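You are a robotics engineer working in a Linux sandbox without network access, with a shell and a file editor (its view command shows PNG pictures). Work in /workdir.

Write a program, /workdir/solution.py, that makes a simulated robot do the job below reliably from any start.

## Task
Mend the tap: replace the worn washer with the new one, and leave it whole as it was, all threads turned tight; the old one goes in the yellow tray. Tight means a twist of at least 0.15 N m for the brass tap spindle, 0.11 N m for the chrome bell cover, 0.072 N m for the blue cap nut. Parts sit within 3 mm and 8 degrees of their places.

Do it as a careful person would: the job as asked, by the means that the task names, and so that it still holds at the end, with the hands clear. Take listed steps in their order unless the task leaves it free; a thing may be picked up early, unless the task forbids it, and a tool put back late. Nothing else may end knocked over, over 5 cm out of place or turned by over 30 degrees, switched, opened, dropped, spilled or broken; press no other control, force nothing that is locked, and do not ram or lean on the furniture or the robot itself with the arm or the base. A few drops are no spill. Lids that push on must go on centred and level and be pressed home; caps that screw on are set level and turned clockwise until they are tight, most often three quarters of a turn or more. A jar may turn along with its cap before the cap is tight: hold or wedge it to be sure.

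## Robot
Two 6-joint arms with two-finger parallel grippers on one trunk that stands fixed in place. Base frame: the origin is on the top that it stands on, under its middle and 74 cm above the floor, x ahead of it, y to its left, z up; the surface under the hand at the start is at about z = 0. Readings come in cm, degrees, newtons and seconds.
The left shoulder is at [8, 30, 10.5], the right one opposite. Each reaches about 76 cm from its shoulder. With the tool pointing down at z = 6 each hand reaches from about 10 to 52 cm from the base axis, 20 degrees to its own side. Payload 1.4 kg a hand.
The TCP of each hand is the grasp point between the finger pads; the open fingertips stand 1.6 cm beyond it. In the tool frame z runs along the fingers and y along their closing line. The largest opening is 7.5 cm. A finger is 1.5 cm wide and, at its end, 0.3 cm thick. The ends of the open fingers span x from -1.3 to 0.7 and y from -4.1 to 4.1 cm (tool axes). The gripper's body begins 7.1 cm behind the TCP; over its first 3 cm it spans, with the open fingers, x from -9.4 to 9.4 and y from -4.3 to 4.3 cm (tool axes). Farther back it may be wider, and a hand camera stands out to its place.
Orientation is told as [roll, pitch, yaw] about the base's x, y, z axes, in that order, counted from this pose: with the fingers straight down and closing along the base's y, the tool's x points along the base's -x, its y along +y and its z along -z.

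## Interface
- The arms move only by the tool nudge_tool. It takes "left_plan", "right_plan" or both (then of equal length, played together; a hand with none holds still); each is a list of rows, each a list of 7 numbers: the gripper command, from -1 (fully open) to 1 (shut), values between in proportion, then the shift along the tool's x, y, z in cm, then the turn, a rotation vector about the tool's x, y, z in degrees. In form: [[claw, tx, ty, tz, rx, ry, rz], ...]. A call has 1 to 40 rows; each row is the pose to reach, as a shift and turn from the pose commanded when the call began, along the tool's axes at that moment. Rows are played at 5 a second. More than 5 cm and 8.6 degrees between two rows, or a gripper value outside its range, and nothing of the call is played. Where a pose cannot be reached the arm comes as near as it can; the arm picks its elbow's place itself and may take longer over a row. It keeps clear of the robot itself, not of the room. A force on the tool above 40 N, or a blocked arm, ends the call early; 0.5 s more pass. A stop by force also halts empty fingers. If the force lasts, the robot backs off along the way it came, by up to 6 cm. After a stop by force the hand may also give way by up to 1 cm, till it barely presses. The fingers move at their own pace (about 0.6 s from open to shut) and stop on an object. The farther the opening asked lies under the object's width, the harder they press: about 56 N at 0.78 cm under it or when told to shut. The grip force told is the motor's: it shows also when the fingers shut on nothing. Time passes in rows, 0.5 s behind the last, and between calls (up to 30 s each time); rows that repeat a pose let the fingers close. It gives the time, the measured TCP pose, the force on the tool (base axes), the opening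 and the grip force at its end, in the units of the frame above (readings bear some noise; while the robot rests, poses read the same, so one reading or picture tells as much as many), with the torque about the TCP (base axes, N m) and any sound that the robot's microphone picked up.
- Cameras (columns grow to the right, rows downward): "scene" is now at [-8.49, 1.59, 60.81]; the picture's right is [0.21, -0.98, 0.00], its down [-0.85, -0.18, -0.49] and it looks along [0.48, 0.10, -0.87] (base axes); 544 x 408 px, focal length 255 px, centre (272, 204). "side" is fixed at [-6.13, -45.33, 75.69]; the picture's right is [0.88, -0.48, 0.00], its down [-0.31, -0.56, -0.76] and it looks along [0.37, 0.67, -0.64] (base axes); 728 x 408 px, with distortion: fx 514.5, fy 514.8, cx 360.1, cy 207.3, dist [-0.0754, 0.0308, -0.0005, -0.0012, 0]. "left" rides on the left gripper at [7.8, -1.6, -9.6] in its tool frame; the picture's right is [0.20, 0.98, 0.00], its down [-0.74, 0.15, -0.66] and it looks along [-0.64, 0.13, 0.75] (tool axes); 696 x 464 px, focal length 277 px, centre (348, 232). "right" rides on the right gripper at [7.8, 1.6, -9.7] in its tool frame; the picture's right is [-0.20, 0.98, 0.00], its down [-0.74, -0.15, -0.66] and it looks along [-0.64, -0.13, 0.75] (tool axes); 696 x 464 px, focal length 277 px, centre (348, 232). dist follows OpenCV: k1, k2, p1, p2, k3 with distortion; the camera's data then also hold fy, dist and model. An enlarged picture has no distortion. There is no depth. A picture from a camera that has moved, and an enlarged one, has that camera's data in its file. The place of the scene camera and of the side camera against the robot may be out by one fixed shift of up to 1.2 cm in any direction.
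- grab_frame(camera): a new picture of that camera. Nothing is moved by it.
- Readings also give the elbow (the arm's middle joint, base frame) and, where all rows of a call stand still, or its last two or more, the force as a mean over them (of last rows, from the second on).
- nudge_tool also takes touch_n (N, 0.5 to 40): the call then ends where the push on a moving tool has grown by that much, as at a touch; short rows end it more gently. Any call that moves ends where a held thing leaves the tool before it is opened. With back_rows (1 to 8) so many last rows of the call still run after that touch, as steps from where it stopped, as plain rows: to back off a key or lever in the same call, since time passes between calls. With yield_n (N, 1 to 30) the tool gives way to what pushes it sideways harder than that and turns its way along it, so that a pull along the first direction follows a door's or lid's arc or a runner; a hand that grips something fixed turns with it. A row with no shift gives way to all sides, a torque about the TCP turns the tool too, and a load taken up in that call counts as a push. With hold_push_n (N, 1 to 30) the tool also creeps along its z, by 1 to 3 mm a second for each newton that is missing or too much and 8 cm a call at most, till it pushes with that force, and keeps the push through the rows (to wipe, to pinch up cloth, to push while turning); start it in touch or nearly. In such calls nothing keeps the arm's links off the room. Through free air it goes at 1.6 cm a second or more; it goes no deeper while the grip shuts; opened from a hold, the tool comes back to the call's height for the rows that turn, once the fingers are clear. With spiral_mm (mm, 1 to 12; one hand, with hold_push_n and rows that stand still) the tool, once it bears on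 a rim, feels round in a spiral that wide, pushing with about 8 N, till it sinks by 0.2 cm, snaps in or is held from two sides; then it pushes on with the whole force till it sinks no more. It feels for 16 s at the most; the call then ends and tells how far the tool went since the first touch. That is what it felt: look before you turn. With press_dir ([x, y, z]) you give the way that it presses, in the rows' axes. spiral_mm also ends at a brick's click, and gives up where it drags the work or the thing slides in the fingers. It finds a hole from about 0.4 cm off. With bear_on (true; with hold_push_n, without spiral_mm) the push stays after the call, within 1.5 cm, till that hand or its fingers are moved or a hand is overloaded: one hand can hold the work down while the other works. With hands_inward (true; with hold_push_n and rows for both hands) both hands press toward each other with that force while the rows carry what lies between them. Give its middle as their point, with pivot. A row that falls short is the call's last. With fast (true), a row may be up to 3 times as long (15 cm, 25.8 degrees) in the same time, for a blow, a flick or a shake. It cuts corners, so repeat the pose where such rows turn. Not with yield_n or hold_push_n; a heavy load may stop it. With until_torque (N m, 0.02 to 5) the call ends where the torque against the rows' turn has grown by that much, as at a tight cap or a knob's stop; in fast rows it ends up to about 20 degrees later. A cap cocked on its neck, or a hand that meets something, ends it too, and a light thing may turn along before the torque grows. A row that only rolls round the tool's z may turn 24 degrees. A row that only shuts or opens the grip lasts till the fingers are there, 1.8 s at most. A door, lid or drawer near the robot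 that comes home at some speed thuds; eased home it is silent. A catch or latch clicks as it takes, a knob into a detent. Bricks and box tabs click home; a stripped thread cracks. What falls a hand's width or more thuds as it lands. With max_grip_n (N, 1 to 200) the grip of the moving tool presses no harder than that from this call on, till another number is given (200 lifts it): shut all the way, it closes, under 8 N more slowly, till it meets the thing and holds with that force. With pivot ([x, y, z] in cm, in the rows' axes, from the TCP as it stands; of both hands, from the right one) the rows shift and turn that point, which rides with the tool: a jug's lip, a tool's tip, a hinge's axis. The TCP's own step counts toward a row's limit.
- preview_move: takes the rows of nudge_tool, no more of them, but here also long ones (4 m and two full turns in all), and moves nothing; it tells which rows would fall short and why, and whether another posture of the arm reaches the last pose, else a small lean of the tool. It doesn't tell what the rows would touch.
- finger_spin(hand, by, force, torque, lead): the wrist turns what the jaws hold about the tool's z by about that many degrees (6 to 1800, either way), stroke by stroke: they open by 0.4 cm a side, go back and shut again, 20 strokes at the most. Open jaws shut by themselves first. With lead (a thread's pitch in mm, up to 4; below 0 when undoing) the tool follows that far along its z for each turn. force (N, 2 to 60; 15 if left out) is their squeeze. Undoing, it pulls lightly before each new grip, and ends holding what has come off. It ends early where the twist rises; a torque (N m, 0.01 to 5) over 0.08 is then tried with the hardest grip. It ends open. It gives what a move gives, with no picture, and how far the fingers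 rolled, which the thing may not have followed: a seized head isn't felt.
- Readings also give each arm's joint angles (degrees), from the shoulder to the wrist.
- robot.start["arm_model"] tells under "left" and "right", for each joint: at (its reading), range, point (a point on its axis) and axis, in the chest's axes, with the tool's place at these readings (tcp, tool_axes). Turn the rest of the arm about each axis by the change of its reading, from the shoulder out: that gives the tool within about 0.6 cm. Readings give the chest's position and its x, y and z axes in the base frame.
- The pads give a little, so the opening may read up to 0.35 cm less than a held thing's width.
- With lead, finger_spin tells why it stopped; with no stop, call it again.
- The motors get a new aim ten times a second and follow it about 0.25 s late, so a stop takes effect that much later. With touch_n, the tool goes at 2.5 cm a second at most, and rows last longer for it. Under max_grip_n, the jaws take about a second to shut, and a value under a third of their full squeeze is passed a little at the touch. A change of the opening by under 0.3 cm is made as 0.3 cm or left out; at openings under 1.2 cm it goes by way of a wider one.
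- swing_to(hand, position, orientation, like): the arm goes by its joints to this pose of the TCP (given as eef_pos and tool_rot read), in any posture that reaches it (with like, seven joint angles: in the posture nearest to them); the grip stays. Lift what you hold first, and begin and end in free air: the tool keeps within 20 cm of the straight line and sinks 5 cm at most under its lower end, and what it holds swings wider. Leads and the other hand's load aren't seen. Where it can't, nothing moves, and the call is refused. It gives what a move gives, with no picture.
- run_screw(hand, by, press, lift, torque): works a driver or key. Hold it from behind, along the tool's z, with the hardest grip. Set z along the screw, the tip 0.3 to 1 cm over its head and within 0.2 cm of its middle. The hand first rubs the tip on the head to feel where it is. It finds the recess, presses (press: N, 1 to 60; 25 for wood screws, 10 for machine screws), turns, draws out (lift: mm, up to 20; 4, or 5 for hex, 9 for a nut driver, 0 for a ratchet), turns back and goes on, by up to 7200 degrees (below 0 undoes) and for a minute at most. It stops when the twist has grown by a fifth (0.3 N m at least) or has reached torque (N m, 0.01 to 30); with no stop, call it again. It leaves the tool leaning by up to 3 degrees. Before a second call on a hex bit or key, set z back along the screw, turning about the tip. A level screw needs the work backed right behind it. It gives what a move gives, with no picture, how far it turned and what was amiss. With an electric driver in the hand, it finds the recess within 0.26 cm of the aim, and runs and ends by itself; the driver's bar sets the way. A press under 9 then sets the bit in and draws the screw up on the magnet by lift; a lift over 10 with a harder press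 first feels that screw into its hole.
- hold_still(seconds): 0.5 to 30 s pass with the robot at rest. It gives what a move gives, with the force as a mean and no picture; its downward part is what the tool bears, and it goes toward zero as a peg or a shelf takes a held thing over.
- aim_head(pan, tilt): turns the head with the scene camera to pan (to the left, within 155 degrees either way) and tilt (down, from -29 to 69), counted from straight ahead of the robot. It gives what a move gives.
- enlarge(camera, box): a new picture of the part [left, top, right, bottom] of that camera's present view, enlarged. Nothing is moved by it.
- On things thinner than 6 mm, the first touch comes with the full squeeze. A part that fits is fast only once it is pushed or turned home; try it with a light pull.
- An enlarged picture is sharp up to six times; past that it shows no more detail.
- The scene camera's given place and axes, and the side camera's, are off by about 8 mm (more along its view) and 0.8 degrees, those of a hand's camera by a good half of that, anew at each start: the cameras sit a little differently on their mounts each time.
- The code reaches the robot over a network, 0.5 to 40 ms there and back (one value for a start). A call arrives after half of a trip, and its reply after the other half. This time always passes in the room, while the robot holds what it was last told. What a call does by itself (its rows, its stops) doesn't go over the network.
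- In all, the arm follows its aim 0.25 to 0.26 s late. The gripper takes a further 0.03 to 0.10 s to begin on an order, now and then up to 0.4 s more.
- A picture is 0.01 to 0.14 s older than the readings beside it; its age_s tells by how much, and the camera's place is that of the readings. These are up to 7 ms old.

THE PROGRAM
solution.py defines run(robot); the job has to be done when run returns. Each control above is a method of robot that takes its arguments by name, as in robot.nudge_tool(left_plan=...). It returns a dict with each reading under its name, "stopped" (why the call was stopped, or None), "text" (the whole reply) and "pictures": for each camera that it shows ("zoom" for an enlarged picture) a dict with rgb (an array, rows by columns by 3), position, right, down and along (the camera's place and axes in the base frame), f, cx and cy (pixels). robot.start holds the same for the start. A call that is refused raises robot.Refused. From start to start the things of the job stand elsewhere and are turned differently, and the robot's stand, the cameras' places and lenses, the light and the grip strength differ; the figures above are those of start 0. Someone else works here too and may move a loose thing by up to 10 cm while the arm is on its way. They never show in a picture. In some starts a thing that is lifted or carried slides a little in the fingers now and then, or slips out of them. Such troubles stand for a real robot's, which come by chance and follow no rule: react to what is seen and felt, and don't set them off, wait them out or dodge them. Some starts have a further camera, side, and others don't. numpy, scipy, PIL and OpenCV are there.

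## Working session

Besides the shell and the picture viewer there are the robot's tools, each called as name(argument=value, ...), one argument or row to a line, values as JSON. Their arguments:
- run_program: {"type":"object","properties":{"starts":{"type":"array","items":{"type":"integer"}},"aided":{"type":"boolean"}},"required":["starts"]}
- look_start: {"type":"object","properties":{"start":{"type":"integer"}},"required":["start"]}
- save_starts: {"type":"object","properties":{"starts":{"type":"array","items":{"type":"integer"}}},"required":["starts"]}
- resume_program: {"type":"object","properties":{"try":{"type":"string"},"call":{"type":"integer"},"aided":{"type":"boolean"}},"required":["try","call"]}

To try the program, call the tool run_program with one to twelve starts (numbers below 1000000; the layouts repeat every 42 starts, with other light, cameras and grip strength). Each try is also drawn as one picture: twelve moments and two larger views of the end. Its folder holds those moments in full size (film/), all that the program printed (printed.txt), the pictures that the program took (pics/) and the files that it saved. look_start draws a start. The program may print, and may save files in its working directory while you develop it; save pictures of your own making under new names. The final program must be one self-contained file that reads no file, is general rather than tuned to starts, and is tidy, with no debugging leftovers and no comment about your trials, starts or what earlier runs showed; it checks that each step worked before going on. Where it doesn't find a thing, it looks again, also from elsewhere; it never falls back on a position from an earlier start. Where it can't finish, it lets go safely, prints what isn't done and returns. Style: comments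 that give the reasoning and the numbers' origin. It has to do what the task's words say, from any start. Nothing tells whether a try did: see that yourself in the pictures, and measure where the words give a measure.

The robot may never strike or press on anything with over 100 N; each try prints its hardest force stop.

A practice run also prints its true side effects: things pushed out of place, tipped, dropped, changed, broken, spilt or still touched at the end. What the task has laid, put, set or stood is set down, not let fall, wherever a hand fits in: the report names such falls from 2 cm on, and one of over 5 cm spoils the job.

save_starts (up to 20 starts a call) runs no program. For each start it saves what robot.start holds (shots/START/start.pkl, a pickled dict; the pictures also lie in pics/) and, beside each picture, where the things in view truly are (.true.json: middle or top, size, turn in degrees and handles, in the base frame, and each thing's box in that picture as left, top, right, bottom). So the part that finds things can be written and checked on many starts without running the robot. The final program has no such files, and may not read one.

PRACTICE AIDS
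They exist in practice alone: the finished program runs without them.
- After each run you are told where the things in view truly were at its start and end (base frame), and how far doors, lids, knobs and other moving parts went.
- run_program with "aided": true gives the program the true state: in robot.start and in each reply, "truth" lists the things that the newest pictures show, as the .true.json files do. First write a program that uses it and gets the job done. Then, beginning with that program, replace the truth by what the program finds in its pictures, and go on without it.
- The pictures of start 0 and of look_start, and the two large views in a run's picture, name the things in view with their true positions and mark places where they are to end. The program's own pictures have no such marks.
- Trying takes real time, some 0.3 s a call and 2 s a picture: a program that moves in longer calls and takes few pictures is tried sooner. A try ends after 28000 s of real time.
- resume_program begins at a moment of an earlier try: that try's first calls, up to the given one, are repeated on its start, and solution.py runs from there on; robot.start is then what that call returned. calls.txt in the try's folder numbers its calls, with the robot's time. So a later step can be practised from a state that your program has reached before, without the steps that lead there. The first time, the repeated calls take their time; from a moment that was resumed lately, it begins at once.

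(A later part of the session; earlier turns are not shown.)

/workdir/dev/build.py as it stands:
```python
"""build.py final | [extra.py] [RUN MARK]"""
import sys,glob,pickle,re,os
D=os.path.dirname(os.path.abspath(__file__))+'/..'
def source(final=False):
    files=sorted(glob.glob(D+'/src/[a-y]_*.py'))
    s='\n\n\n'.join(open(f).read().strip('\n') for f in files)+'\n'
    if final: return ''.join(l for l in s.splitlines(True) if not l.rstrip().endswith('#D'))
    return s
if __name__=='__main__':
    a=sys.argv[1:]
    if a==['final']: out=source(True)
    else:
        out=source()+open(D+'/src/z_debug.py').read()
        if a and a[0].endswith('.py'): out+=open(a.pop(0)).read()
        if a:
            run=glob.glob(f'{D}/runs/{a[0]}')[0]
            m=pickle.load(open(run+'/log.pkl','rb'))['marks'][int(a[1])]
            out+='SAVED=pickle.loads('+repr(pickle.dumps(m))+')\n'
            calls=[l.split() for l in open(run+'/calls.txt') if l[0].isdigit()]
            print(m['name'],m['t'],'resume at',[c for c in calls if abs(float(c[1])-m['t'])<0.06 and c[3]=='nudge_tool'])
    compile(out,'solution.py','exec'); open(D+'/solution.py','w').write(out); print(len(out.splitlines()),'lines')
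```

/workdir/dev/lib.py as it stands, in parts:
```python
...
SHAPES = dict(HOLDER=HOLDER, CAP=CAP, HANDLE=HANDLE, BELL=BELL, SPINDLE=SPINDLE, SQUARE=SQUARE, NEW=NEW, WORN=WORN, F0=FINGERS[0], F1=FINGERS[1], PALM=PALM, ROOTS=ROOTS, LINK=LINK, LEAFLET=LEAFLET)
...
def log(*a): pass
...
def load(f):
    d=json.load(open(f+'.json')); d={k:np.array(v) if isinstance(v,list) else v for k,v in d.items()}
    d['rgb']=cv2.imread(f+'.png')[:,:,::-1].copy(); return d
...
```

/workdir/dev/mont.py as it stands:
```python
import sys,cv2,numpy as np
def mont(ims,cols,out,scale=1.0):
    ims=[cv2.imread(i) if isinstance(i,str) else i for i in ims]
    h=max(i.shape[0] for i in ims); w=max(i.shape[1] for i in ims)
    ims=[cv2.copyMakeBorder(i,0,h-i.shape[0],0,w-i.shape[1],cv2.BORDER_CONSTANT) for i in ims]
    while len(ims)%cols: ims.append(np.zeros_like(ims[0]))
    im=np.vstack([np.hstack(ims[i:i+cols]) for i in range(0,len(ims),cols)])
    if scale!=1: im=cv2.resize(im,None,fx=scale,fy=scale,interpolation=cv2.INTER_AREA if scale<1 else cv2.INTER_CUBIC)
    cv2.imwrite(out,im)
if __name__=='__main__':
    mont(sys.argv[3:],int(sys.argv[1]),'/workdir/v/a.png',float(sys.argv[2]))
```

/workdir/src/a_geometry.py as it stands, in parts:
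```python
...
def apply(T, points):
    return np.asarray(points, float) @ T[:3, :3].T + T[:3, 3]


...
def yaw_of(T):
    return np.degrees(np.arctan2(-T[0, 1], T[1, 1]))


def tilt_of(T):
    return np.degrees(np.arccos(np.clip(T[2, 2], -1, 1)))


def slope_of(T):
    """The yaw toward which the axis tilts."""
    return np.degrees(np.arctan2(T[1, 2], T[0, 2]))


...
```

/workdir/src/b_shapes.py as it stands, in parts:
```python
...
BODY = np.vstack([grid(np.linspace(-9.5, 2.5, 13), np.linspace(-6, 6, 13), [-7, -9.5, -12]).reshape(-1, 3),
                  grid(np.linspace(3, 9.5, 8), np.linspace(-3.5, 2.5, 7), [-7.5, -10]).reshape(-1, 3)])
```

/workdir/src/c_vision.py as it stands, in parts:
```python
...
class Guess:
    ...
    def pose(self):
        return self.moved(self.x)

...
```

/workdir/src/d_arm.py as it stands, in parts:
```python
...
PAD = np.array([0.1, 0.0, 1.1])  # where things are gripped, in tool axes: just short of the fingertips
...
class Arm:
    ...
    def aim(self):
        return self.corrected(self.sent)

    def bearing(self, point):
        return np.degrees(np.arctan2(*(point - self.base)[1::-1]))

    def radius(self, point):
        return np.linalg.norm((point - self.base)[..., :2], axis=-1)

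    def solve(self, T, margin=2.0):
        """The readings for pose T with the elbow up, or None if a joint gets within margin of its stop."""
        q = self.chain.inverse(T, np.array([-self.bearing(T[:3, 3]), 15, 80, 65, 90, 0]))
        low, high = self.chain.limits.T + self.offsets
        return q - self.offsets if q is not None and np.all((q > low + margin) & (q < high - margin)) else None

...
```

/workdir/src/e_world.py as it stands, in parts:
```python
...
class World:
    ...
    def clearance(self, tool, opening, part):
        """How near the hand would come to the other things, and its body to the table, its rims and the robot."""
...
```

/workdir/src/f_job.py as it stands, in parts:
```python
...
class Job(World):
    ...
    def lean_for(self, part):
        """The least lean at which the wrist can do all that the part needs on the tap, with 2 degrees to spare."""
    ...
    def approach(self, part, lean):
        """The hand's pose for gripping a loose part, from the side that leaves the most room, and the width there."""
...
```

```bash
cd /workdir; cat src/b_shapes.py; sed -n 1,125p src/a_geometry.py
```

```text
# ------------------------------------------------------------------------------------------ shapes
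# A solid is a stack of rings of corners: an array of rings x corners x 3.

def lathe(*profile, sides=40, turn=0.0):
    a = np.radians(turn + np.arange(sides) * 360.0 / sides)
    return np.array([np.c_[r * np.cos(a), r * np.sin(a), np.full(sides, z)] for r, z in profile])


def loft(*rings):
    """Stack of rectangles, each (x0, x1, y0, y1, z)."""
    return np.array([[[x0, y0, z], [x1, y0, z], [x1, y1, z], [x0, y1, z]] for x0, x1, y0, y1, z in rings], float)


def block(x0, x1, y0, y1, z0, z1):
    return loft((x0, x1, y0, y1, z0), (x0, x1, y0, y1, z1))


def slab(x0, x1, y0, y1, z0, z1, r):
    """Block with its edges rounded by r."""
    a = np.radians(np.add.outer([180, 270, 0, 90], [0, 30, 60, 90]))
    x, y = np.array([[x0 + r, x1 - r, x1 - r, x0 + r], [y0 + r, y0 + r, y1 - r, y1 - r]])[:, :, None]
    return np.array([np.c_[(x + s * np.cos(a)).ravel(), (y + s * np.sin(a)).ravel(), np.full(16, z)]
                     for s, z in ((0.4 * r, z0), (r, z0 + 0.6 * r), (r, z1 - 0.6 * r), (0.4 * r, z1))])


def level(solid, yaw, z):
    """The solid with its axis laid level, pointing to yaw, at height z."""
    return apply(frame(z * Z, rot(yaw * Z) @ rot([0, 90, 0])), solid)


def spout(radius, z, straight, bend):
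    ring = lathe((radius, 0), sides=24)[0] @ rot([90, 0, 0]).T
    curve = [apply(frame([0, -straight, z - bend], rot([a, 0, 0])), ring + bend * Z) for a in np.linspace(0, 80, 7)]
    return np.array([ring + [0, -1.5, z]] + curve)


def line(colour, r, z, **options):
    return colour, lathe((r, z - 0.001), (r, z + 0.001), **options), 'line'


class Shape:
    """Edges and convex hulls of a thing made of pieces (colour, solid, kind).

    Kinds: 'round' shows its outline only, 'sharp' its creases too; a 'line' is a rim drawn on another piece.
    """

    def __init__(self, *pieces):
        rows, self.hulls = [], []
        for colour, V, kind in pieces:
            after = np.roll(V, -1, axis=1)
            side = unit(np.cross(after[1:] - V[:-1], V[1:] - after[:-1]))
            middle = V.mean(1, keepdims=True)
            up = unit(np.cross(V - middle, after - middle).sum(1, keepdims=True)).repeat(V.shape[1], axis=1)
            faces = np.concatenate([-up[:1], side, up[-1:]])
            tags = [COLOURS.index(colour), kind == 'line', kind != 'round']
            for edges in ((V, after, faces[:-1], faces[1:]), (V[:-1], V[1:], np.roll(side, 1, axis=1), side)):
                edges = np.concatenate(edges, axis=2).reshape(-1, 12)
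                rows.append(np.c_[edges, np.tile(tags, (len(edges), 1))])
            for k in range(0 if kind == 'line' else len(V) - 1):
                normals, corners = np.vstack([side[k], -up[k, 0], up[k + 1, 0]]), V[k:k + 2].reshape(-1, 3)
                centre = corners.mean(0)
                self.hulls.append((normals, (corners @ normals.T).max(0), centre,
                                   np.linalg.norm(corners - centre, axis=1).max()))
        e = np.vstack(rows)
        self.a, self.b, self.n1, self.n2 = e[:, 0:3], e[:, 3:6], e[:, 6:9], e[:, 9:12]
        self.colour, self.line = e[:, 12].astype(int), e[:, 13] > 0
        self.crease = (e[:, 14] > 0) & ((self.n1 * self.n2).sum(1) < 0.85)
        self.height, self.size = self.a[:, 2].max(), np.ptp(self.a, axis=0).max()
        self.middle = self.height / 2 * Z
        wire = np.vstack([self.a + t * (self.b - self.a) for t in np.linspace(0, 1, 40)])
        self.cloud = wire[np.unique(np.round(wire / 0.4), axis=0, return_index=True)[1]]

    def hides(self, eye, points):
        """Which points have this thing between them and the eye (all in its own frame)."""
        length = np.linalg.norm(eye - points, axis=1)
        ray = (eye - points) / length[:, None]
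        hidden = np.zeros(len(points), bool)
        for normals, bounds, centre, radius in self.hulls:
            near = np.flatnonzero(~hidden & (np.linalg.norm(np.cross(centre - points, ray), axis=1) < radius))
            rate, room = ray[near] @ normals.T, bounds - 0.004 - points[near] @ normals.T
            t = room / np.where(np.abs(rate) < 1e-9, 1e-9, rate)
            enter = np.where(rate < 0, t, 0).max(1, initial=0)
            leave = np.minimum(np.where(rate >= 0, t, np.inf).min(1, initial=np.inf), length[near])
            hidden[near] = leave > np.maximum(enter, 0.04)  # a point on the surface doesn't hide itself
        return hidden

    def edges(self, eye, spacing):
        """Points on the outline and the facing creases, spacing radians apart as seen from the eye."""
        front1, front2 = ((n * (eye - self.a)).sum(1) > 0 for n in (self.n1, self.n2))
        shown = np.flatnonzero((front1 != front2) | (front1 & front2 & self.crease))
        lengths = np.linalg.norm(unit(self.a[shown] - eye) - unit(self.b[shown] - eye), axis=1) / spacing
        ends = np.cumsum(lengths)
        marks = np.arange(0.5, lengths.sum())
        k = np.searchsorted(ends, marks)
        i, t = shown[k], 1 - (ends[k] - marks) / lengths[k]
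        self.last = i, t  #D
        along = self.b[i] - self.a[i]
        outline = (front1 != front2)[i] & ~self.line[i]
        return self.a[i] + along * t[:, None], unit(along), self.n1[i] + self.n2[i], outline, self.colour[i]


COLOURS = ['green', 'brass', 'blue', 'red', 'dark', 'chrome', 'paper']

# The things' sizes, measured by fitting these models to close-up pictures. Each stands on its origin,
# with z along its axis; the holder's origin is on the table under the tap's axis, the spout toward -y.
HOLDER = Shape(
    ('green', slab(-6.98, 6.98, -5.99, 6.47, 0.22, 1.35, 0.19), 'round'),
    ('green', slab(-2.98, 2.98, 5.31, 6.27, 0.5, 6.58, 0.19), 'round'),
    ('brass', lathe((1.16, 2.82), (1.62, 3.43), (1.95, 5.72)), 'round'),
    ('brass', lathe((2.15, 5.72), (2.15, 6.17), (2.10, 6.22)), 'round'),
    ('brass', lathe((1.77, 6.1), (1.77, 6.89), (1.69, 7.1)), 'round'),
    line('brass', 1.69, 7.1), line('brass', 1.18, 7.1),
    ('brass', spout(0.82, 4.21, 4.15, 1.94), 'round'),
    ('brass', level(lathe((1.03, 1.5), (1.03, 4.87), sides=24), 90, 4.21), 'round'),
    ('brass', level(lathe((2.08, 4.87), (2.08, 5.31), sides=6), 90, 4.21), 'round'))
CAP = Shape(
    ('blue', lathe((0.77, 0), (0.77, 0.25)), 'round'),
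    ('blue', lathe((1.01, 0.25), (1.01, 1.08), (0.93, 1.23), (0.86, 1.38), (0.65, 1.52), (0.5, 1.63), (0.1, 1.8)), 'round'))
HANDLE = Shape(
    ('chrome', lathe((1.05, 0), (1.14, 0.09), (1.14, 1.11), (1.05, 1.2)), 'round'),
    line('chrome', 0.54, 1.2, sides=4, turn=45),
    *[('chrome', level(lathe((0.43, 0.9), (0.38, 1.80), (0.55, 2.22), (0.55, 2.59), (0.31, 2.9), sides=16),
                       yaw, 0.6), 'round') for yaw in (0, 90, 180, 270)])
BELL = Shape(
    ('chrome', lathe((2.21, 0), (2.22, 2.34), (1.41, 4.30), (1.08, 4.7)), 'round'),
    line('chrome', 2.22, 2.34), line('chrome', 1.08, 4.7), line('chrome', 0.66, 4.7))
SPINDLE = Shape(
    ('brass', lathe((0.85, 0), (0.85, 0.64)), 'sharp'),
    ('brass', lathe((1.386, 0.64), (1.386, 2.08), sides=6, turn=30), 'sharp'),
    ('brass', lathe((0.89, 2.08), (0.89, 3.48), (0.56, 3.78), (0.56, 5.68)), 'round'),
    ('brass', lathe((0.22, 6.69), (0.22, 7.52), (0.16, 7.6), sides=24), 'round'))
# The spindle's square is kept apart, as the hexagon doesn't tell its turn.
SQUARE = Shape(('brass', lathe((0.502, 5.68), (0.502, 6.58), (0.35, 6.69), sides=4, turn=45), 'sharp'))
# The washers' polished stems mirror what is round them, as chrome does.
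STEM = ('chrome', lathe((0.35, 0.43), (0.35, 3.25), (0.23, 3.39), sides=24), 'round'), line('chrome', 0.23, 3.39)
NEW = Shape(('red', lathe((0.95, 0), (0.95, 0.43)), 'sharp'), *STEM)
WORN = Shape(('dark', lathe((0.94, 0), (0.94, 0.43)), 'round'), *STEM)
# The leaflet leans back from the middle of its foot; the green is its drawing of the plate from above.
EASEL = frame(R=rot([0, 30, 0]))
LEAFLET = Shape(('paper', apply(EASEL, loft(*[(0, 0.3, -21, 21, z) for z in np.linspace(0, 30.2, 12)])), 'round'),
                ('green', apply(EASEL, block(-0.05, 0, -19.3, -11.4, 2.05, 11.0)), 'round'))

# A finger in tool axes, its pad at y = 0: (x0, x1, thickness, z) from the root to the tip.
FINGER = [(-4.6, 1.2, 3.6, -7.0), (-3.3, 0.75, 1.62, -3.6), (-2.85, 0.71, 1.11, -2.4), (-2.26, 0.64, 0.73, -1.2),
          (-1.73, 0.66, 0.51, 0.0), (-0.55, 0.68, 0.25, 1.3), (-0.33, 0.54, 0.17, 1.4)]
FINGERS = [Shape(('dark', loft(*[(x0, x1, min(0, side * t), max(0, side * t), z) for x0, x1, t, z in FINGER]), 'round'))
           for side in (1, -1)]
PALM = Shape(('dark', block(-4, 2.2, -5, 5, -9, -7), 'round'))
ROOTS = Shape(('dark', block(-6, 1.6, -9, 9, -7.5, -3.3), 'round'))  # masks all but the fingers' ends
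LINK = Shape(('dark', lathe((4.2, -3.5), (4.2, 3.5), sides=8), 'round'))  # a stretch of the arm
# The gripper's body and the camera on its bracket, with a little to spare, for keeping clear of things.
BODY = np.vstack([grid(np.linspace(-9.5, 2.5, 13), np.linspace(-6, 6, 13), [-7, -9.5, -12]).reshape(-1, 3),
                  grid(np.linspace(3, 9.5, 8), np.linspace(-3.5, 2.5, 7), [-7.5, -10]).reshape(-1, 3)])
"""Mends the tap with the left arm: cap nut, handle, bell and spindle come off and wait on the
table, the worn washer goes into the yellow tray, and all is put together again round the new one.

The readings are degrees out, and the parts fit within a millimetre or two. So the arm is first
calibrated against the tap, and every fine move is steered by a picture of the hand camera that shows
both the part and the place where it goes. Units: cm, degrees, N and N m. Poses are 4 x 4 matrices.
"""
from dataclasses import dataclass

import cv2
import numpy as np
from scipy.optimize import least_squares
from scipy.spatial import cKDTree


class Mishap(Exception):
    """A step went wrong; it may be tried again."""


class TapMoved(Mishap):
    """The tap has to be found anew."""


class GiveUp(Exception):
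    """The job cannot be finished."""


# ---------------------------------------------------------------------------------------- geometry

Z = np.array([0.0, 0.0, 1.0])
DOWN = np.diag([-1.0, 1.0, -1.0])  # the tool's axes at roll = pitch = yaw = 0


def unit(v):
    return v / np.maximum(np.linalg.norm(v, axis=-1, keepdims=True), 1e-12)


def wrap(angle, period=360.0):
    return (angle + period / 2) % period - period / 2


def ramp(x, zero, one):
    return np.clip((x - zero) / (one - zero), 0, 1)


def rot(v):
    return cv2.Rodrigues(np.radians(np.asarray(v, float)))[0]


def rotvec(R):
    v = 0.5 * np.array([R[2, 1] - R[1, 2], R[0, 2] - R[2, 0], R[1, 0] - R[0, 1]])
    return unit(v) * np.degrees(np.arctan2(np.linalg.norm(v), 0.5 * (np.trace(R) - 1)))


def from_axes(axes):
    """The rotation nearest to three axes, which come rounded."""
    u, _, vt = np.linalg.svd(np.array(axes, float).T)
    return u @ vt


def heading(yaw):
    return rot(yaw * Z)[:, 0]


def frame(p=(0, 0, 0), R=np.eye(3)):
    T = np.eye(4)
    T[:3, :3], T[:3, 3] = R, p
    return T


def upright(p=(0, 0, 0), yaw=0.0):
    return frame(p, rot(yaw * Z))


def inverse(T):
    return frame(-T[:3, :3].T @ T[:3, 3], T[:3, :3].T)


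def apply(T, points):
    return np.asarray(points, float) @ T[:3, :3].T + T[:3, 3]


def raised(T, by):
    return frame(by * Z) @ T


def turned(T, centre, by):
    """T turned about the plumb line through centre."""
    return upright(centre, by) @ frame(-centre) @ T


def gap(A, B):
    """Shift and turn that take pose B to pose A, in base axes."""
    return np.r_[A[:3, 3] - B[:3, 3], rotvec(A[:3, :3] @ B[:3, :3].T)]


def plus(T, d):
    return frame(T[:3, 3] + d[:3], rot(d[3:]) @ T[:3, :3])


def yaw_of(T):
    return np.degrees(np.arctan2(-T[0, 1], T[1, 1]))


def tilt_of(T):
    return np.degrees(np.arccos(np.clip(T[2, 2], -1, 1)))


def slope_of(T):
    """The yaw toward which the axis tilts."""
    return np.degrees(np.arctan2(T[1, 2], T[0, 2]))


def righted(T):
    return frame(T[:3, 3], rot(tilt_of(T) * heading(slope_of(T) - 90)) @ T[:3, :3])


def lies(T):
    return tilt_of(T) > 45


def grid(xs, ys, zs):
    return np.stack(np.meshgrid(xs, ys, zs), axis=-1)
```

```bash
cd /workdir; cat dev/x2.py; cat dev/sum.py; cat dev/ed.py; for s in 0 2 6; do echo == $s; grep -n "MARK\|GAVE\|closed\|stood\|landed\|find \|loose" runs/030_start$s/out.txt | cut -c1-150 | tail -22; done
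```

```text
# injected drops: the fingers open in mid-carry
import random
_travel = World.travel
DROPS = {}
def plan(job, steps):
    rnd = random.Random(int(abs(job.arm.read()[0, 3]) * 1000))
    def travel(self, goal, opening=None):
        part = self.held
        key = (part and part.name, STEP[0])
        if part and key not in DROPS and abs(self.slant()) < 50:
            DROPS[key] = rnd.random() < P_DROP
            if DROPS[key]:
                arm = self.arm
                clear = max(self.top(), SPINDLE.height) + 2.1 + part.grip
                start, end = (raised(T, max(0.0, clear - apply(T, PAD)[2])) for T in (arm.aim(), goal))
                poses = [arm.aim()]
                for g in map(arm.reachable, [start, *between(start, end, 7, 15), goal]): poses += between(poses[-1], g, 3.5, 7.0)
                k = rnd.randrange(2, len(poses) - 1)
                arm.play(poses[1:k + 2], [0.0] * (k - 1) + [part.width + 1.5] * 2)
                note('DROPPED', part.name, k, len(poses), self.carried()[:3, 3])
                raise Mishap('injected drop')
        return _travel(self, goal, opening)
    World.travel = travel
    return steps
P_DROP = 0.5
_find = World.find
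def find(self, part):
    try: _find(self, part)
    finally:
        t = TRUTH.get(LONG[part.name]); note('   TRUE', part.name, t and (t['centre'], t['tilt'], t['yaw']))
    check(self, part)
World.find = find
"""sum.py RUNGLOB : short account of runs"""
import sys,glob,re
for run in sorted(glob.glob('/workdir/runs/'+sys.argv[1])):
    try: L=open(run+'/out.txt').read().splitlines()
    except OSError: continue
    print('==',run.split('/')[-1],L[-1])
    for l in L:
        if re.search(r'mishap|GAVE|CRASH|SOUND|SHORT|DONE'+('|'+sys.argv[2] if len(sys.argv)>2 else ''),l) or ('STOP' in l and 'torque' not in l): print('  ',l[:190])
def sub(f,a,b):
    f='/workdir/src/'+f
    s=open(f).read(); assert s.count(a)==1,(f,a[:60],s.count(a)); open(f,'w').write(s.replace(a,b))
def block(f,start,end,new):
    """replace from `start` up to (not including) `end`"""
    f='/workdir/src/'+f
    s=open(f).read(); assert s.count(start)==1,(f,start,s.count(start)); i=s.index(start); j=s.index(end,i+1) if end else len(s)
    open(f,'w').write(s[:i]+new+s[j:])
== 0
172: 532.7 loose spindle q 0.82 [ 0.19  0.02  0.18 -0.99 -0.63  0.14]
173: 539.8 closed spindle 1.69
174: 539.8 MARK 12 mishap the fingers missed the spindle
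175: 544.8 loose spindle q 0.81 [ 0.48  0.08  0.54  0.04  0.33 -0.18]
176: 552.0 closed spindle 1.62
177: 552.0 MARK 13 mishap the fingers missed the spindle
178: 557.2 loose spindle q 0.78 [ 0.16 -0.02  0.07  0.34 -0.44 -0.05]
179: 563.4 closed spindle 1.66
180: 563.4 MARK 14 mishap the fingers missed the spindle
181: 568.4 loose spindle q 0.83 [ 0.17  0.02  0.15  0.07  0.04 -0.16]
182: 575.3 closed spindle 1.68
183: 575.3 MARK 15 mishap the fingers missed the spindle
184: 580.1 loose spindle q 0.79 [ 0.12  0.05  0.15  0.8   0.07 -0.22]
185: 587.2 closed spindle 1.63
186: 587.2 MARK 16 mishap the fingers missed the spindle
187: 592.2 loose spindle q 0.8 [-0.26 -0.04 -0.34 -0.8  -0.46  0.1 ]
188: 599.2 closed spindle 1.68
189: 599.2 MARK 17 mishap the fingers missed the spindle
190: 604.2 loose spindle q 0.81 [ 0.42  0.06  0.5  -1.88  0.3   0.11]
191: 611.1 closed spindle 1.68
192: 611.1 MARK 18 mishap the fingers missed the spindle
193: 611.1 GAVE UP the fingers missed the spindle
== 2
40: 190.9 landed [ 0.13 -0.01 -0.08 -0.18 -0.45 -0.01] [ 0.06 -0.08  1.08 -0.14  0.03 -0.08]
41: 204.8 landed [ 0.02 -0.1   0.19 -0.41  0.74  0.16] [-0.06 -0.13  1.15 -0.85  0.77  0.35]
42: 205.8 stood 10.09
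43: 213.7 loose cap nut q 0.84 [-0.1   0.02  0.09  0.03  0.    0.  ]
44: 219.2 closed cap nut 1.89
49: 229.7 landed [-0.04  0.15 -0.13  0.37 -0.26  0.07] [ 0.04  0.06  1.26  0.08  0.05 -0.  ]
50: 232.9 loose cap nut q 0.81 [ 0.07  0.07 -0.13 -0.    0.02 -0.  ]
52: 232.9 MARK 3 take off the handle 
55: 242.9 closed handle 2.44
60: 254.2 landed [-0.07 -0.24 -0.06 -0.31 -0.2  -0.35] [-0.03  0.03  1.17 -0.1   0.01  0.08]
61: 257.4 loose handle q 0.84 [0.02 0.03 0.   0.01 0.02 0.08]
63: 257.4 MARK 4 take off the bell cover 
66: 268.8 closed bell cover 4.33
80: 353.4 landed [-0.09 -0.23  0.17 -0.11 -0.08 -0.09] [ 0.05 -0.16  1.05 -0.53 -0.46 -0.1 ]
81: 356.8 loose bell cover q 0.72 [-0.   -0.   -0.01 -0.04  0.26  0.  ]
83: 356.8 MARK 5 take off the spindle 
86: 367.8 closed spindle 2.37
98: 452.7 MARK 6 mishap injected drop
100: 455.4 find spindle q 0.86 [  1.6   -0.44  -0.06   0.06   0.59 -14.72]
103: 460.6 loose spindle q 0.64 [ 0.13 -0.   -0.3  -1.85  0.35  0.21]
104: 469.0 closed spindle 1.07
105: 498.9 GAVE UP there is no room to stand the spindle up
== 6
99: 309.8 find bell cover q 0.18 [-1.08 -0.8  -0.05 -0.    0.02 -1.95]
100: 309.8 find bell cover q 0.24 [-0.19 -0.17  0.01  0.    0.21  0.98]
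102: 347.6 find bell cover q 0.49 [ 0.16  0.2  -0.01 -0.    0.17  2.28]
103: 347.6 find bell cover q 0.47 [-2.83 -0.69  0.04 -0.    0.19 -1.74]
104: 347.6 find bell cover q 0.26 [-0.91  0.25  0.01 -0.   -0.28 -6.46]
105: 347.6 find bell cover q 0.34 [-1.64  0.24 -0.01 -0.   -0.4  -0.11]
106: 347.6 find bell cover q 0.38 [-0.38  0.12  0.01 -0.    0.23 -1.69]
108: 347.6 find bell cover q 0.3 [-0.26 -0.04  0.    0.   -0.13  1.15]
109: 347.6 find bell cover q 0.36 [-0.44  0.16  0.01 -0.    0.94 -4.5 ]
110: 347.6 find bell cover q 0.2 [ 0.61 -1.11 -0.02  0.   -0.21  1.8 ]
111: 347.6 find bell cover q 0.2 [-0.65  0.32 -0.03 -0.    0.14 -1.36]
112: 347.6 find bell cover q 0.26 [ 1.23 -0.8   0.03 -0.    0.22  2.83]
114: 384.2 find bell cover q 0.29 [-0.76 -0.65  0.01 -0.    0.24  0.14]
115: 384.2 find bell cover q 0.25 [-0.46  0.66  0.01  0.    0.09  0.67]
116: 384.2 find bell cover q 0.37 [ 0.12  0.2  -0.   -0.    0.39  2.42]
117: 384.2 find bell cover q 0.35 [-1.26 -0.56 -0.   -0.   -0.02 -1.81]
118: 384.2 find bell cover q 0.3 [ 0.88  0.18 -0.01  0.    0.1  -1.91]
120: 384.2 find bell cover q 0.23 [-0.14 -0.75 -0.02 -0.   -0.23  1.09]
121: 384.2 find bell cover q 0.62 [ 0.25  0.55 -0.01  0.    1.28 -7.7 ]
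124: 411.4 loose bell cover q 0.54 [ 0.03 -0.02 -0.02  0.   -0.42 -0.8 ]
125: 417.1 closed bell cover 4.28
126: 441.4 GAVE UP there is no room to stand the bell cover up
```

```bash
cd /workdir; cat dev/lib.py | head -30; sed -n 116,140p runs/030_start3/out.txt | cut -c1-220; awk '$2>468 && $2<502' runs/030_start3/calls.txt | cut -c1-200; python3 - <<'E'
import pickle
s=pickle.load(open('/workdir/shots/0/start.pkl','rb'))
print(s['arm_model']['left']['range'])
E
```

```text
"""offline access to the program's code and to logged fits"""
import sys,os,glob,pickle,json,time
sys.path.insert(0,os.path.dirname(os.path.abspath(__file__)))
from build import source,D
from mont import mont
exec(compile(source(),'<solution>','exec'))
np.set_printoptions(precision=2, suppress=True, linewidth=200)
SHAPES = dict(HOLDER=HOLDER, CAP=CAP, HANDLE=HANDLE, BELL=BELL, SPINDLE=SPINDLE, SQUARE=SQUARE, NEW=NEW, WORN=WORN, F0=FINGERS[0], F1=FINGERS[1], PALM=PALM, ROOTS=ROOTS, LINK=LINK, LEAFLET=LEAFLET)
def note(*a): pass
def log(*a): pass
def log_map(*a): pass
def log_view(*a): pass
def load(f):
    d=json.load(open(f+'.json')); d={k:np.array(v) if isinstance(v,list) else v for k,v in d.items()}
    d['rgb']=cv2.imread(f+'.png')[:,:,::-1].copy(); return d
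def truth(s):
    d={}
    for c in ('scene','left','right','side'):
        f=f'{D}/shots/{s}/pics/000_{c}.true.json'
        if os.path.exists(f): d.update({t['name']:t for t in json.load(open(f))['things']})
    return d
def pics(run): return sorted((f[:-4] for f in glob.glob(run+'/pics/*.png') if not os.path.basename(f).startswith('000')),key=lambda f:int(os.path.basename(f).split('_')[0]))
def records(pattern):
    out=[]
    for run in sorted(glob.glob(f'{D}/runs/{pattern}')):
        if not os.path.exists(run+'/log.pkl'): continue
        P=pics(run)
        for r in pickle.load(open(run+'/log.pkl','rb'))['log']:
            r['run']=os.path.basename(run); r['files']=[P[v['n']] for v in r['views']]; out.append(r)
    return out
 466.3 SOUND thud 469.0
 469.0 DROPPED spindle 6 9 [26.62 27.18 16.14]
 469.0 MARK 10 mishap injected drop
 471.4 suspects spindle scene [(array([16.42, 20.38]), 10.6)]
 471.4 find spindle q 0.78 [ 1.56  0.33 -0.07  2.14  1.47  6.82]
 471.4    TRUE spindle ([15.9, 21.3, 0.9], 100, 126.0)
 471.4    CHECK spindle err [ 0.15 -0.01 -0.04] true [-14.96   2.54   0.9 ] tilt 99.33 100 at [15.9, 21.3, 0.9] yaw -130.54 -130.0
 476.3 loose spindle q 0.73 [-0.16 -0.09 -0.9  -0.02  0.7  -0.39]
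 483.1 closed spindle 1.89
 483.1 MARK 11 mishap the fingers missed the spindle
 489.7 loose spindle q 0.79 [-0.08 -0.06 -0.39  0.15 -0.03 -0.35]
 489.7 STOP stopped in row 4 (left hand): the force on the tool passed its limit at 40 N (the readings are from after the stop); the
 491.5 MARK 12 mishap stopped in row 4 (left hand): the force on the tool passed its limit at 40 N (the readings are from after the stop); the commanded pose is now the measured one
 498.3 loose spindle q 0.77 [-0.08 -0.05 -0.41 -0.29  0.15 -0.17]
 498.3 STOP stopped in row 4 (left hand): the force on the tool passed its limit at 40 N (the readings are from after the stop); the
 500.1 MARK 13 mishap stopped in row 4 (left hand): the force on the tool passed its limit at 40 N (the readings are from after the stop); the commanded pose is now the measured one
 500.1 GAVE UP stopped in row 4 (left hand): the force on the tool passed its limit at 40 N (the readings are from after the stop); the commanded pose is now the measured one
 508.3 cpu 24.1
303 469.0 s nudge_tool
304 470.1 s nudge_tool
305 471.4 s nudge_tool
306 471.5 s grab_frame
307 471.5 s enlarge
308 471.9 s enlarge
309 476.3 s nudge_tool
310 476.3 s grab_frame
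311 476.4 s enlarge
312 478.1 s nudge_tool
313 479.1 s nudge_tool
314 480.2 s nudge_tool
315 481.4 s nudge_tool
316 483.1 s nudge_tool
317 484.2 s nudge_tool
318 486.9 s nudge_tool
319 489.7 s nudge_tool
320 489.7 s grab_frame
321 489.8 s enlarge
322 491.5 s nudge_tool
323 492.7 s nudge_tool
324 495.3 s nudge_tool
325 498.3 s nudge_tool
326 498.3 s grab_frame
327 498.4 s enlarge
328 500.1 s nudge_tool
329 501.3 s nudge_tool
[[-148.0, 173.0], [-88.0, 118.0], [0.0, 0.0], [2.0, 175.0], [-88.0, 88.0], [2.0, 178.0], [-118.0, 118.0]]
```

```bash
cd /workdir; cat >> dev/lib.py <<'E'
E
sed -n 30,49p dev/lib.py; cat > dev/st.py <<'E'
"""state of a job at a mark"""
from lib import *
import io
def state(run,k):
    run=glob.glob(f'{D}/runs/{run}')[0]
    m=pickle.load(open(run+'/log.pkl','rb'))['marks'][k]
    u=pickle.Unpickler(io.BytesIO(m['state']))
    u.persistent_load=lambda k: None if k=='robot' else globals()[k[6:]] if k.startswith('class:') else SHAPES[k]
    job,err=u.load()
    job.arm.reply={'left_joint angles':[0,25,0,72,83,90,0],'left_grip_width':4.0}
    return job
E
cd dev; python3 - <<'E'
from st import *
for k in (11,12):
    job=state('030_start3',k); arm=job.arm; p=job.spindle
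    tool,w=job.approach(p,job.lean_for(p))
    print('pose',p.pose[:3,3],slope_of(p.pose),tilt_of(p.pose),'tool',apply(tool,PAD),yaw_of(tool),'bearing',arm.bearing(tool[:3,3]),'z',tool[:3,2],'q',arm.solve(tool),'clear',job.clearance(tool,4.2,p))
    b=apply(tool,BODY); print(' base',arm.radius(b).min(),b[np.argmin(arm.radius(b))], 'aim',arm.aim()[:3,3], yaw_of(arm.aim()))
    print(arm.chain.points)
E
ls ../runs/030_start3/pics | tail -5
```

```text
    return out
def shaped(g,S=None): return [((S or SHAPES)[n],T) for n,T in g]
def views_of(r,S=None): return [View(load(f),v['gains'],v['pose'],shaped(v['screens'],S)) for f,v in zip(r['files'],r['views'])]
def guess_of(r,S=None):
    g=Guess(shaped(r['group'],S),r['first'],r['about'],r['sigma'],shaped(r['others'],S)); g.x=r['x'].copy(); g.quality=r['q']; return g
def draw(v,g,text=''):
    im=np.asarray(v.picture['rgb'])[:,:,::-1].copy(); s=Samples(v,g.group,g.pose,g.others,4)
    if len(s.local):
        s.match(g.pose,3); e=s.error(g.pose)
        for p,ok in zip(v.project(apply(g.pose,s.local)),(np.abs(e)<1.2)&(s.weight>0.01)): cv2.circle(im,tuple(np.round(p*16).astype(int)),20,(0,255,0) if ok else (0,0,255),-1,cv2.LINE_AA,4)
    cv2.putText(im,text,(4,20),0,.7,(255,0,255),2); return im
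def overlay(r,k=-1): return draw(views_of(r)[k],guess_of(r),f"{r['run']} t{r['t']:.0f} {r['tag']} {r['part'][:7]} q{r['q']:.2f}")
if __name__=='__main__':
    # lib.py COLS SCALE run:tag[:part[:t0[:t1[:view]]]]
    ims=[]
    for a in sys.argv[3:]:
        run,tag,part,t0,t1,k=(a.split(':')+['']*4)[:6]
        lo=float(t0 or 0); hi=float(t1) if t1 else (lo+0.5 if t0 else 1e9)
        ims+=[overlay(r,int(k or -1)) for r in records(run) if r['tag'].startswith(tag) and r['part'].startswith(part) and lo-0.5<=r['t']<=hi]
    print(len(ims)); mont(ims[:30],int(sys.argv[1]),D+'/v/a.png',float(sys.argv[2]))
pose [16.93 18.95  1.63] 126.55963112140213 100.15848692668334 tool [14.23 22.59  0.82] -53.44036887859783 bearing -42.512527322702326 z [-0.25  0.34 -0.91] q [ 47.92   6.65 132.11  62.74  88.28  -3.14] clear -0.015333034544027235
 base 5.984666965455973 [ 9.31 25.02 12.58] aim [14.56 22.14  1.77] -53.440368768231
[[ 5.99 30.    6.41]
 [ 7.99 29.98 10.5 ]
 [19.22 29.9  34.4 ]
 [44.42 29.7  35.41]
 [48.29 29.68 27.97]
 [44.31 29.7  24.48]]
pose [17.01 18.95  1.6 ] 127.0323782934321 100.3104515722465 tool [14.28 22.56  0.78] -52.96762170656792 bearing -42.424265318940115 z [-0.25  0.34 -0.91] q [ 47.63   6.83 132.01  62.67  88.2   -2.97] clear 0.05622244612833249
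 base 6.0562224461283325 [ 9.34 24.96 12.55] aim [14.73 21.97  3.63] -53.156731488648184
[[ 5.99 30.    6.41]
 [ 7.99 29.98 10.5 ]
 [19.22 29.9  34.4 ]
 [44.42 29.7  35.41]
 [48.29 29.68 27.97]
 [44.31 29.7  24.48]]
361_zoom.png
367_left.json
367_left.png
368_zoom.json
368_zoom.png
```

```bash
cd /workdir; grep -h "loose" runs/029_start*/out.txt runs/030_start*/out.txt | awk '{for(i=1;i<=NF;i++) if($i=="q") print $3, $(i+1)}' | sort | awk '{a[$1]=a[$1]" "$2} END{for(k in a) print k":"a[k]}'; grep -n "loose handle" runs/029_start*/out.txt runs/030_start*/out.txt | awk '$6<0.62' | cut -c1-120; cat src/c_vision.py
```

```text
spindle: 0.64 0.64 0.68 0.69 0.69 0.69 0.69 0.7 0.7 0.7 0.7 0.7 0.71 0.72 0.73 0.75 0.75 0.76 0.77 0.78 0.78 0.79 0.79 0.8 0.8 0.81 0.81 0.82 0.83
bell: 0.08 0.1 0.54 0.69 0.71 0.72 0.76 0.79 0.8 0.8 0.8 0.8 0.8 0.81 0.82 0.82 0.82 0.84 0.84 0.85 0.85 0.85 0.85 0.85 0.86 0.86 0.86 0.86 0.87
cap: 0.7 0.73 0.73 0.73 0.76 0.79 0.79 0.8 0.81 0.83 0.83 0.84 0.84 0.87 0.87 0.88 0.89 0.9 0.92 0.93
new: 0.69 0.71 0.77 0.77 0.79 0.83 0.83 0.85 0.88
worn: 0.06 0.52 0.6 0.6 0.64 0.79 0.82 0.84 0.84 0.87
handle: 0.45 0.47 0.71 0.72 0.76 0.76 0.78 0.78 0.78 0.79 0.8 0.81 0.83 0.83 0.83 0.84 0.84 0.84 0.84 0.85 0.87 0.87
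runs/029_start11/out.txt:181: 665.5 loose handle q 0.47 [ 0.05  0.1  -0.05  0.02  0.03  1.52]
runs/030_start3/out.txt:53: 189.8 loose handle q 0.45 [ 0.07  0.   -0.05 -0.01  0.01 -1.58]
# ------------------------------------------------------------------------------------------ vision

def camera_pose(picture):
    return frame(picture['position'], from_axes([picture[key] for key in ('right', 'down', 'along')]))


def chroma(rgb):
    """Red against green, green against blue, and brightness, as logarithms."""
    logs = np.log(rgb + 8.0)
    return logs[..., 0] - logs[..., 1], logs[..., 1] - logs[..., 2], logs[..., 1]


def likeness(rgb, colour):
    """From 0 to 1. Each ramp runs from near the beige table's value (0.08, 0.2, 5.2) to the colour's."""
    rg, gb, bright = chroma(rgb)
    if colour == 'green':
        return ramp(rg, -0.02, -0.14) * ramp(gb, -0.12, 0.03)
    if colour in ('brass', 'yellow'):
        return ramp(gb, 0.42, 0.75) * ramp(rg, 0.95, 0.7)
    if colour == 'blue':
        return ramp(gb, -0.05, -0.25)
    if colour == 'red':
        return ramp(rg, 0.65, 0.95) * ramp(gb, 0.9, 0.6)
    if colour == 'dark':
        return ramp(bright, 5.2, 4.4) * ramp(np.abs(rg - 0.05), 0.3, 0.15) * ramp(gb, 0.4, 0.2)
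    if colour == 'paper':
        return ramp(bright, 4.9, 5.35) * ramp(np.abs(rg - 0.04), 0.15, 0.08) * ramp(gb, 0.27, 0.14)
    if colour == 'table':
        return ramp(np.abs(rg - 0.09), 0.1, 0.05) * ramp(np.abs(gb - 0.23), 0.14, 0.08) * ramp(np.abs(bright - 4.85), 0.6, 0.5)
    if colour == 'grey':
        return ramp(np.abs(rg - 0.05), 0.1, 0.06) * ramp(np.abs(gb - 0.08), 0.16, 0.1) * ramp(np.abs(bright - 4.7), 0.45, 0.3)
    return np.ones_like(rg)  # chrome mirrors anything


class View:
    """A picture with its camera's pose, and the (shape, pose) pairs that may stand in its way."""

    def __init__(self, picture, gains=1.0, pose=None, screens=()):
        self.picture, self.screens = picture, list(screens)
        self.gains = gains  #D
        self.pose = camera_pose(picture) if pose is None else pose
        self.f, self.centre = picture['f'], np.array([picture['cx'], picture['cy']]) - 0.5
        self.rgb = cv2.GaussianBlur((np.asarray(picture['rgb']) * gains).astype(np.float32), (0, 0), 0.7)
        self.size = np.array(self.rgb.shape[1::-1])

    def project(self, points):
        local = apply(inverse(self.pose), points)
        return local[..., :2] / np.maximum(local[..., 2:], 1e-3) * self.f + self.centre

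    def holds(self, uv):
        return np.all((uv > 2) & (uv < self.size - 3), axis=-1)

    def shows(self, points, others=()):
        shown = self.holds(self.project(points))
        for shape, T in self.screens + list(others):
            back = inverse(T)
            shown[shown] = ~shape.hides(apply(back, self.pose[:3, 3]), apply(back, points[shown]))
        return shown

    def colours(self, uv):
        uv = np.clip(uv, -1, self.size).astype(np.float32)
        return cv2.remap(self.rgb, uv[..., 0], uv[..., 1], cv2.INTER_LINEAR, borderMode=cv2.BORDER_REPLICATE)

    def box(self, point, half):
        """The part of the picture that shows half cm round a point; six times is the sharpest."""
        share = np.clip(2 * half * self.f / max(apply(inverse(self.pose), point)[2], 1.0) / self.size[1], 1 / 6, 1)
        corner = np.clip(self.project(point) - self.size * share / 2, 0, self.size * (1 - share))
        return [int(v) for v in (*corner, *(corner + self.size * share))]

    def from_above(self, centre, half, z, cell, others=()):
        """Map of the level z, true to scale: its points, their colours, and which of them show."""
        steps = np.arange(-half, half, cell)
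        points = grid(centre[0] + steps, centre[1] + steps, [z])[:, :, 0]
        return points, self.colours(self.project(points)), self.shows(points, others)

    def balance(self, centre, half):
        """Gains that give the table round centre its usual beige, whatever the light and the camera."""
        _, rgb, shown = self.from_above(centre, half, 0, 0.5)
        rg, gb, bright = chroma(rgb)
        table = shown & (np.abs(rg - 0.08) < 0.12) & (np.abs(gb - 0.21) < 0.09) & (bright > 4.6)
        return np.array([188, 173, 140]) / np.median(rgb[table], axis=0) if table.sum() > 100 else np.ones(3)


def summits(score, apart, count):
    """Indices of the highest local peaks, best first."""
    peaks = np.argwhere((score == cv2.dilate(score, np.ones((apart, apart)))) & (score > 0))
    return [tuple(p) for p in peaks[np.argsort(-score[tuple(peaks.T)])[:count]]]


def find_oblongs(view, colour, size, centre, half):
    """Flat oblongs of that colour on the table: (score, pose), best first. A whole one scores about 1."""
    cell = 0.4
    points, rgb, shown = view.from_above(centre, half, 1.0, cell)
    votes = ((2 * likeness(rgb, colour) - 1) * shown).astype(np.float32)
    reach = int((np.hypot(*size) / 2 + 3) / cell)
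    steps = cell * np.arange(-reach, reach + 1)
    yaws, scores = np.arange(0, 180, 5), []
    for yaw in yaws:
        outside = (np.abs(grid(steps, steps, [0])[:, :, 0] @ rot(yaw * Z))[..., :2] - np.divide(size, 2)).max(-1)
        # The colour inside counts for it, and so does its lack in a 2 cm border.
        kernel = (outside < 0) * 0.7 / (outside < 0).sum()
        border = (outside > 0.5) & (outside < 2.5)
        kernel = (kernel - border * 0.3 / border.sum()).astype(np.float32)
        scores.append(cv2.filter2D(votes, -1, kernel, borderType=cv2.BORDER_CONSTANT))
    best, which = np.max(scores, axis=0), np.argmax(scores, axis=0)
    return [(best[p], upright(points[p] - Z, yaws[which[p]])) for p in summits(best, 21, 2)]


def oddities(view, centre, half, others):
    """Map of what stands out from its ground: its points, their colours, the ground's, and by how much."""
    points, rgb, shown = view.from_above(centre, half, 1.0, 0.2, others)
    soft = 15 * np.sqrt(np.minimum(rgb, 280))
    ground = cv2.medianBlur(soft.astype(np.uint8), 45)  # 9 cm, more than the longest part
    shown = cv2.erode(shown.astype(np.uint8), np.ones((5, 5)))
    return points, rgb, (ground / 15.0) ** 2, np.linalg.norm(soft - ground, axis=2) * shown


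class Samples:
    """The edge points that a view shows of a group of (shape, place in the group) at pose T."""

    def __init__(self, view, group, T, others, step=4):
        eye, placed, columns = view.pose[:3, 3], [(shape, T @ place) for shape, place in group], []
        for shape, W in placed:
            points, along, outward, outline, colour = shape.edges(apply(inverse(W), eye), step / view.f)
            columns.append(np.c_[apply(W, points), along @ W[:3, :3].T, outward @ W[:3, :3].T, outline, colour])
            columns[-1] = np.c_[columns[-1], shape.last[0], shape.last[1], np.full(len(points), len(columns) - 1)]  #D
        c = np.vstack(columns)
        c = c[view.shows(c[:, :3], placed + list(others))]
        self.ident = c[:, 11:14]  #D
        uv = view.project(c[:, :3])
        tangent, outward = (view.project(c[:, :3] + 0.01 * c[:, k:k + 3]) - uv for k in (3, 6))
        normal = unit(np.c_[tangent[:, 1], -tangent[:, 0]])
        self.normal = normal * np.where((outward * normal).sum(1, keepdims=True) < 0, -1, 1)
        self.view, self.local = view, apply(inverse(T), c[:, :3])
        self.outline, self.colour = c[:, 9] > 0, c[:, 10].astype(int)

    def strength(self, uv, reach):
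        """Along each normal: how strong an edge is there, and how well its inside has the right colour."""
        width = 1 if reach < 10 else 2
        s = np.arange(-reach - 3 * width, reach + 3 * width + 1)
        rgb = self.view.colours(uv[:, None] + s[None, :, None] * self.normal[:, None])
        k = np.arange(3 * width, 3 * width + 2 * reach + 1)

        def both_sides(values, n):
            sums = np.cumsum(np.concatenate([0 * values[:, :1], values], axis=1), axis=1)
            return (sums[:, k] - sums[:, k - n]) / n, (sums[:, k + n + 1] - sums[:, k + 1]) / n
        step = np.linalg.norm(np.subtract(*both_sides(np.sqrt(rgb + 10.0), width)), axis=2)
        step = step / (step + 1.2)  # saturates, so that a glint doesn't outweigh a true edge
        like = np.ones(rgb.shape[:2], np.float32)
        for colour in np.unique(self.colour):
            like[self.colour == colour] = likeness(rgb[self.colour == colour], COLOURS[colour])
        inside, outside = both_sides(like, 3 * width)
        return step * np.where(self.outline[:, None], 0.1 + 0.5 * inside + 0.9 * np.maximum(inside - outside, 0),
                               0.1 + 0.4 * np.minimum(inside, outside))

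    def match(self, T, reach):
        """Gives each point the likeliest edge within reach pixels as its target."""
        uv = self.view.project(apply(T, self.local))
        score, s = self.strength(uv, reach), np.arange(-reach + 1, reach)
        peak = (score[:, 1:-1] >= score[:, :-2]) & (score[:, 1:-1] >= score[:, 2:])
        n, k = np.arange(len(uv)), np.argmax(peak * score[:, 1:-1] * np.exp(-0.5 * (s / (0.8 * reach)) ** 2), axis=1)
        low, top, high = score[n, k], score[n, k + 1], score[n, k + 2]
        offset = s[k] + np.clip(0.5 * (high - low) / np.maximum(2 * top - low - high, 1e-6), -0.5, 0.5)
        self.target = uv + offset[:, None] * self.normal
        self.weight = peak[n, k] * np.maximum(top - 0.1, 0) ** 2 * self.view.holds(self.target)

    def contrast(self, T, span):
        """How well even faint edges are met, from 0 to 1, at the best shift of up to span pixels."""
        steps = np.arange(-span, span + 1)
        uv = self.view.project(apply(T, self.local)) + grid(steps, steps, [0])[..., :2].reshape(-1, 1, 2)
        inside, outside = (np.sqrt(self.view.colours(uv + side * self.normal) + 10) for side in (-1.2, 1.2))
        step = np.linalg.norm(inside - outside, axis=2)
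        return (step / (step + 0.5)).mean(1).max()

    def error(self, T):
        return ((self.view.project(apply(T, self.local)) - self.target) * self.normal).sum(-1)

    def shifts(self, T, span, count):
        """The likeliest shifts of the whole outline in the picture, up to span pixels."""
        pad, uv = span + 5, self.view.project(apply(T, self.local))
        total = np.zeros((2 * span + 1, 2 * span + 1), np.float32)

        def padded(image, blur):
            return np.pad(cv2.GaussianBlur(image.astype(np.float32), (0, 0), blur), pad, 'edge')

        def window(image, at):
            u, v = np.round(at).astype(int) + pad
            return image[v - span:v + span + 1, u - span:u + span + 1]
        for colour in np.unique(self.colour[self.outline]):
            mine = np.flatnonzero(self.outline & (self.colour == colour))
            if COLOURS[colour] == 'chrome':  # only the edges' direction can be relied on
                down, right = np.gradient(padded(np.sqrt(self.view.rgb.mean(2)), 1.0))
                for at, n in zip(uv[mine], self.normal[mine]):
                    a, b = window(right, at), window(down, at)
                    total += 0.5 * (a * n[0] + b * n[1]) ** 2 / (a * a + b * b + 0.01) / np.sqrt(len(mine))
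            else:
                like = padded(likeness(self.view.rgb, COLOURS[colour]), 2.0)
                for at, n in zip(uv[mine], self.normal[mine]):
                    total += (window(like, at - 3 * n) - window(like, at + 3 * n)) / np.sqrt(len(mine))
        total = cv2.GaussianBlur(total, (0, 0), 1.0)
        return [np.array(p[::-1]) - span for p in summits(total - 0.5 * total.max(), 9, count)]


class Guess:
    """A group of shapes thought to be at a pose, give or take sigma: shifts along and turns about the
    axes of the frame `about`. Fitting moves it by x; quality is the share of its edges that are seen."""

    def __init__(self, group, pose, about, sigma, others=()):
        self.group, self.first, self.about, self.others = group, pose, about, others
        self.sigma, self.x, self.quality = np.asarray(sigma, float), np.zeros(6), 0.0

    @property
    def pose(self):
        return self.moved(self.x)

    def moved(self, x):
        return self.about @ frame(x[:3], rot(x[3:])) @ inverse(self.about) @ self.first

    def fit(self, views, reaches=(8, 5, 3, 3)):
        """Draws the edges to those of the pictures, with less and less regard for far ones."""
        self.quality = 0.0
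        for reach in reaches:
            sets = [s for s in (Samples(v, self.group, self.pose, self.others) for v in views) if len(s.local) > 5]
            if not sets:
                return self
            for s in sets:
                s.match(self.pose, reach)
            x0, weight = self.x, np.concatenate([s.weight for s in sets])
            e0, *nudged = (np.concatenate([s.error(T) for s in sets])
                           for T in map(self.moved, x0 + 0.01 * np.eye(7, 6, -1)))
            J = (np.array(nudged) - e0).T / 0.01
            for scale in np.geomspace(0.6 * reach, 0.2 * reach, 6):
                e = e0 + J @ (self.x - x0)
                w = weight / (1 + (e / scale) ** 2) ** 2 / (2 * scale) ** 2
                self.x = self.x - np.linalg.solve(J.T @ (J * w[:, None]) + np.diag(self.sigma ** -2),
                                                  J.T @ (w * e) + self.x / self.sigma ** 2)
        self.quality = np.mean((np.abs(e0 + J @ (self.x - x0)) < 1.6) & (weight > 0.01))
        return self

    def search(self, views, span, count=3):
        """Like fit, from the likeliest places up to span pixels off in the first view."""
        samples = Samples(views[0], self.group, self.first, self.others)
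        if len(samples.local) < 6:
            return self

        def spot(x):
            return views[0].project(apply(self.moved(x), samples.local.mean(0)))
        home, tries = spot(np.zeros(6)), []
        J = np.stack([(spot(d) - home) / 0.01 for d in 0.01 * np.eye(6)], axis=1) * self.sigma
        for shift in samples.shifts(self.first, span, count) or [np.zeros(2)]:
            self.x = np.zeros(6)
            for _ in range(2):
                self.x = self.x + self.sigma * (np.linalg.pinv(J) @ (home + shift - spot(self.x)))
            tries.append((self.fit(views[:1], (16, 12, 8, 5, 3)).quality, self.x))
        self.x = max(tries, key=lambda t: t[0])[1]
        return self.fit(views)


def best(guesses):
    return max(guesses, key=lambda g: g.quality)


def alone(shape):
    return [(shape, np.eye(4))]
```

```bash
cd /workdir; sed -n 177,186p runs/029_start11/out.txt | cut -c1-170; python3 dev/lib.py 2 1 029_start11:loose:handle:665.5 030_start3:loose:handle:189.8 029_start11:loose:handle:665.5::0 030_start3:loose:handle:189.8::0
```

```text
 657.3 STOP stopped in row 3 (left hand): the held thing left the tool; the commanded pose is now the measured one
 659.5 MARK 10 mishap stopped in row 3 (left hand): the held thing left the tool; the commanded pose is now the measured one
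 662.6 suspects handle scene [(array([28.8 ,  7.93]), 31.5), (array([ 6.4 , 20.53]), 8.3), (array([51.4 ,  3.53]), 8.1)]
 662.6 find handle q 0.6 [0.46 0.21 0.01 0.   0.   1.89]
 665.5 loose handle q 0.47 [ 0.05  0.1  -0.05  0.02  0.03  1.52]
 672.5 closed handle 2.43
 673.6 held handle q 0.81 [ 0.15  0.    0.08 -0.01 -0.33  0.4 ]
 673.6    CHECK handle err [-0.38 -0.07  0.09] true [ -2.02 -13.45   3.3 ] tilt 0.31 0 yaw 50.29 -40.0
 676.4 tap  q 0.86 [ 0.03  0.11 -0.03 -0.04 -0.04  0.12]
 676.4 held handle q 0.87 [-0.03 -0.    0.03 -0.32 -0.29 -0.3 ]
4
```

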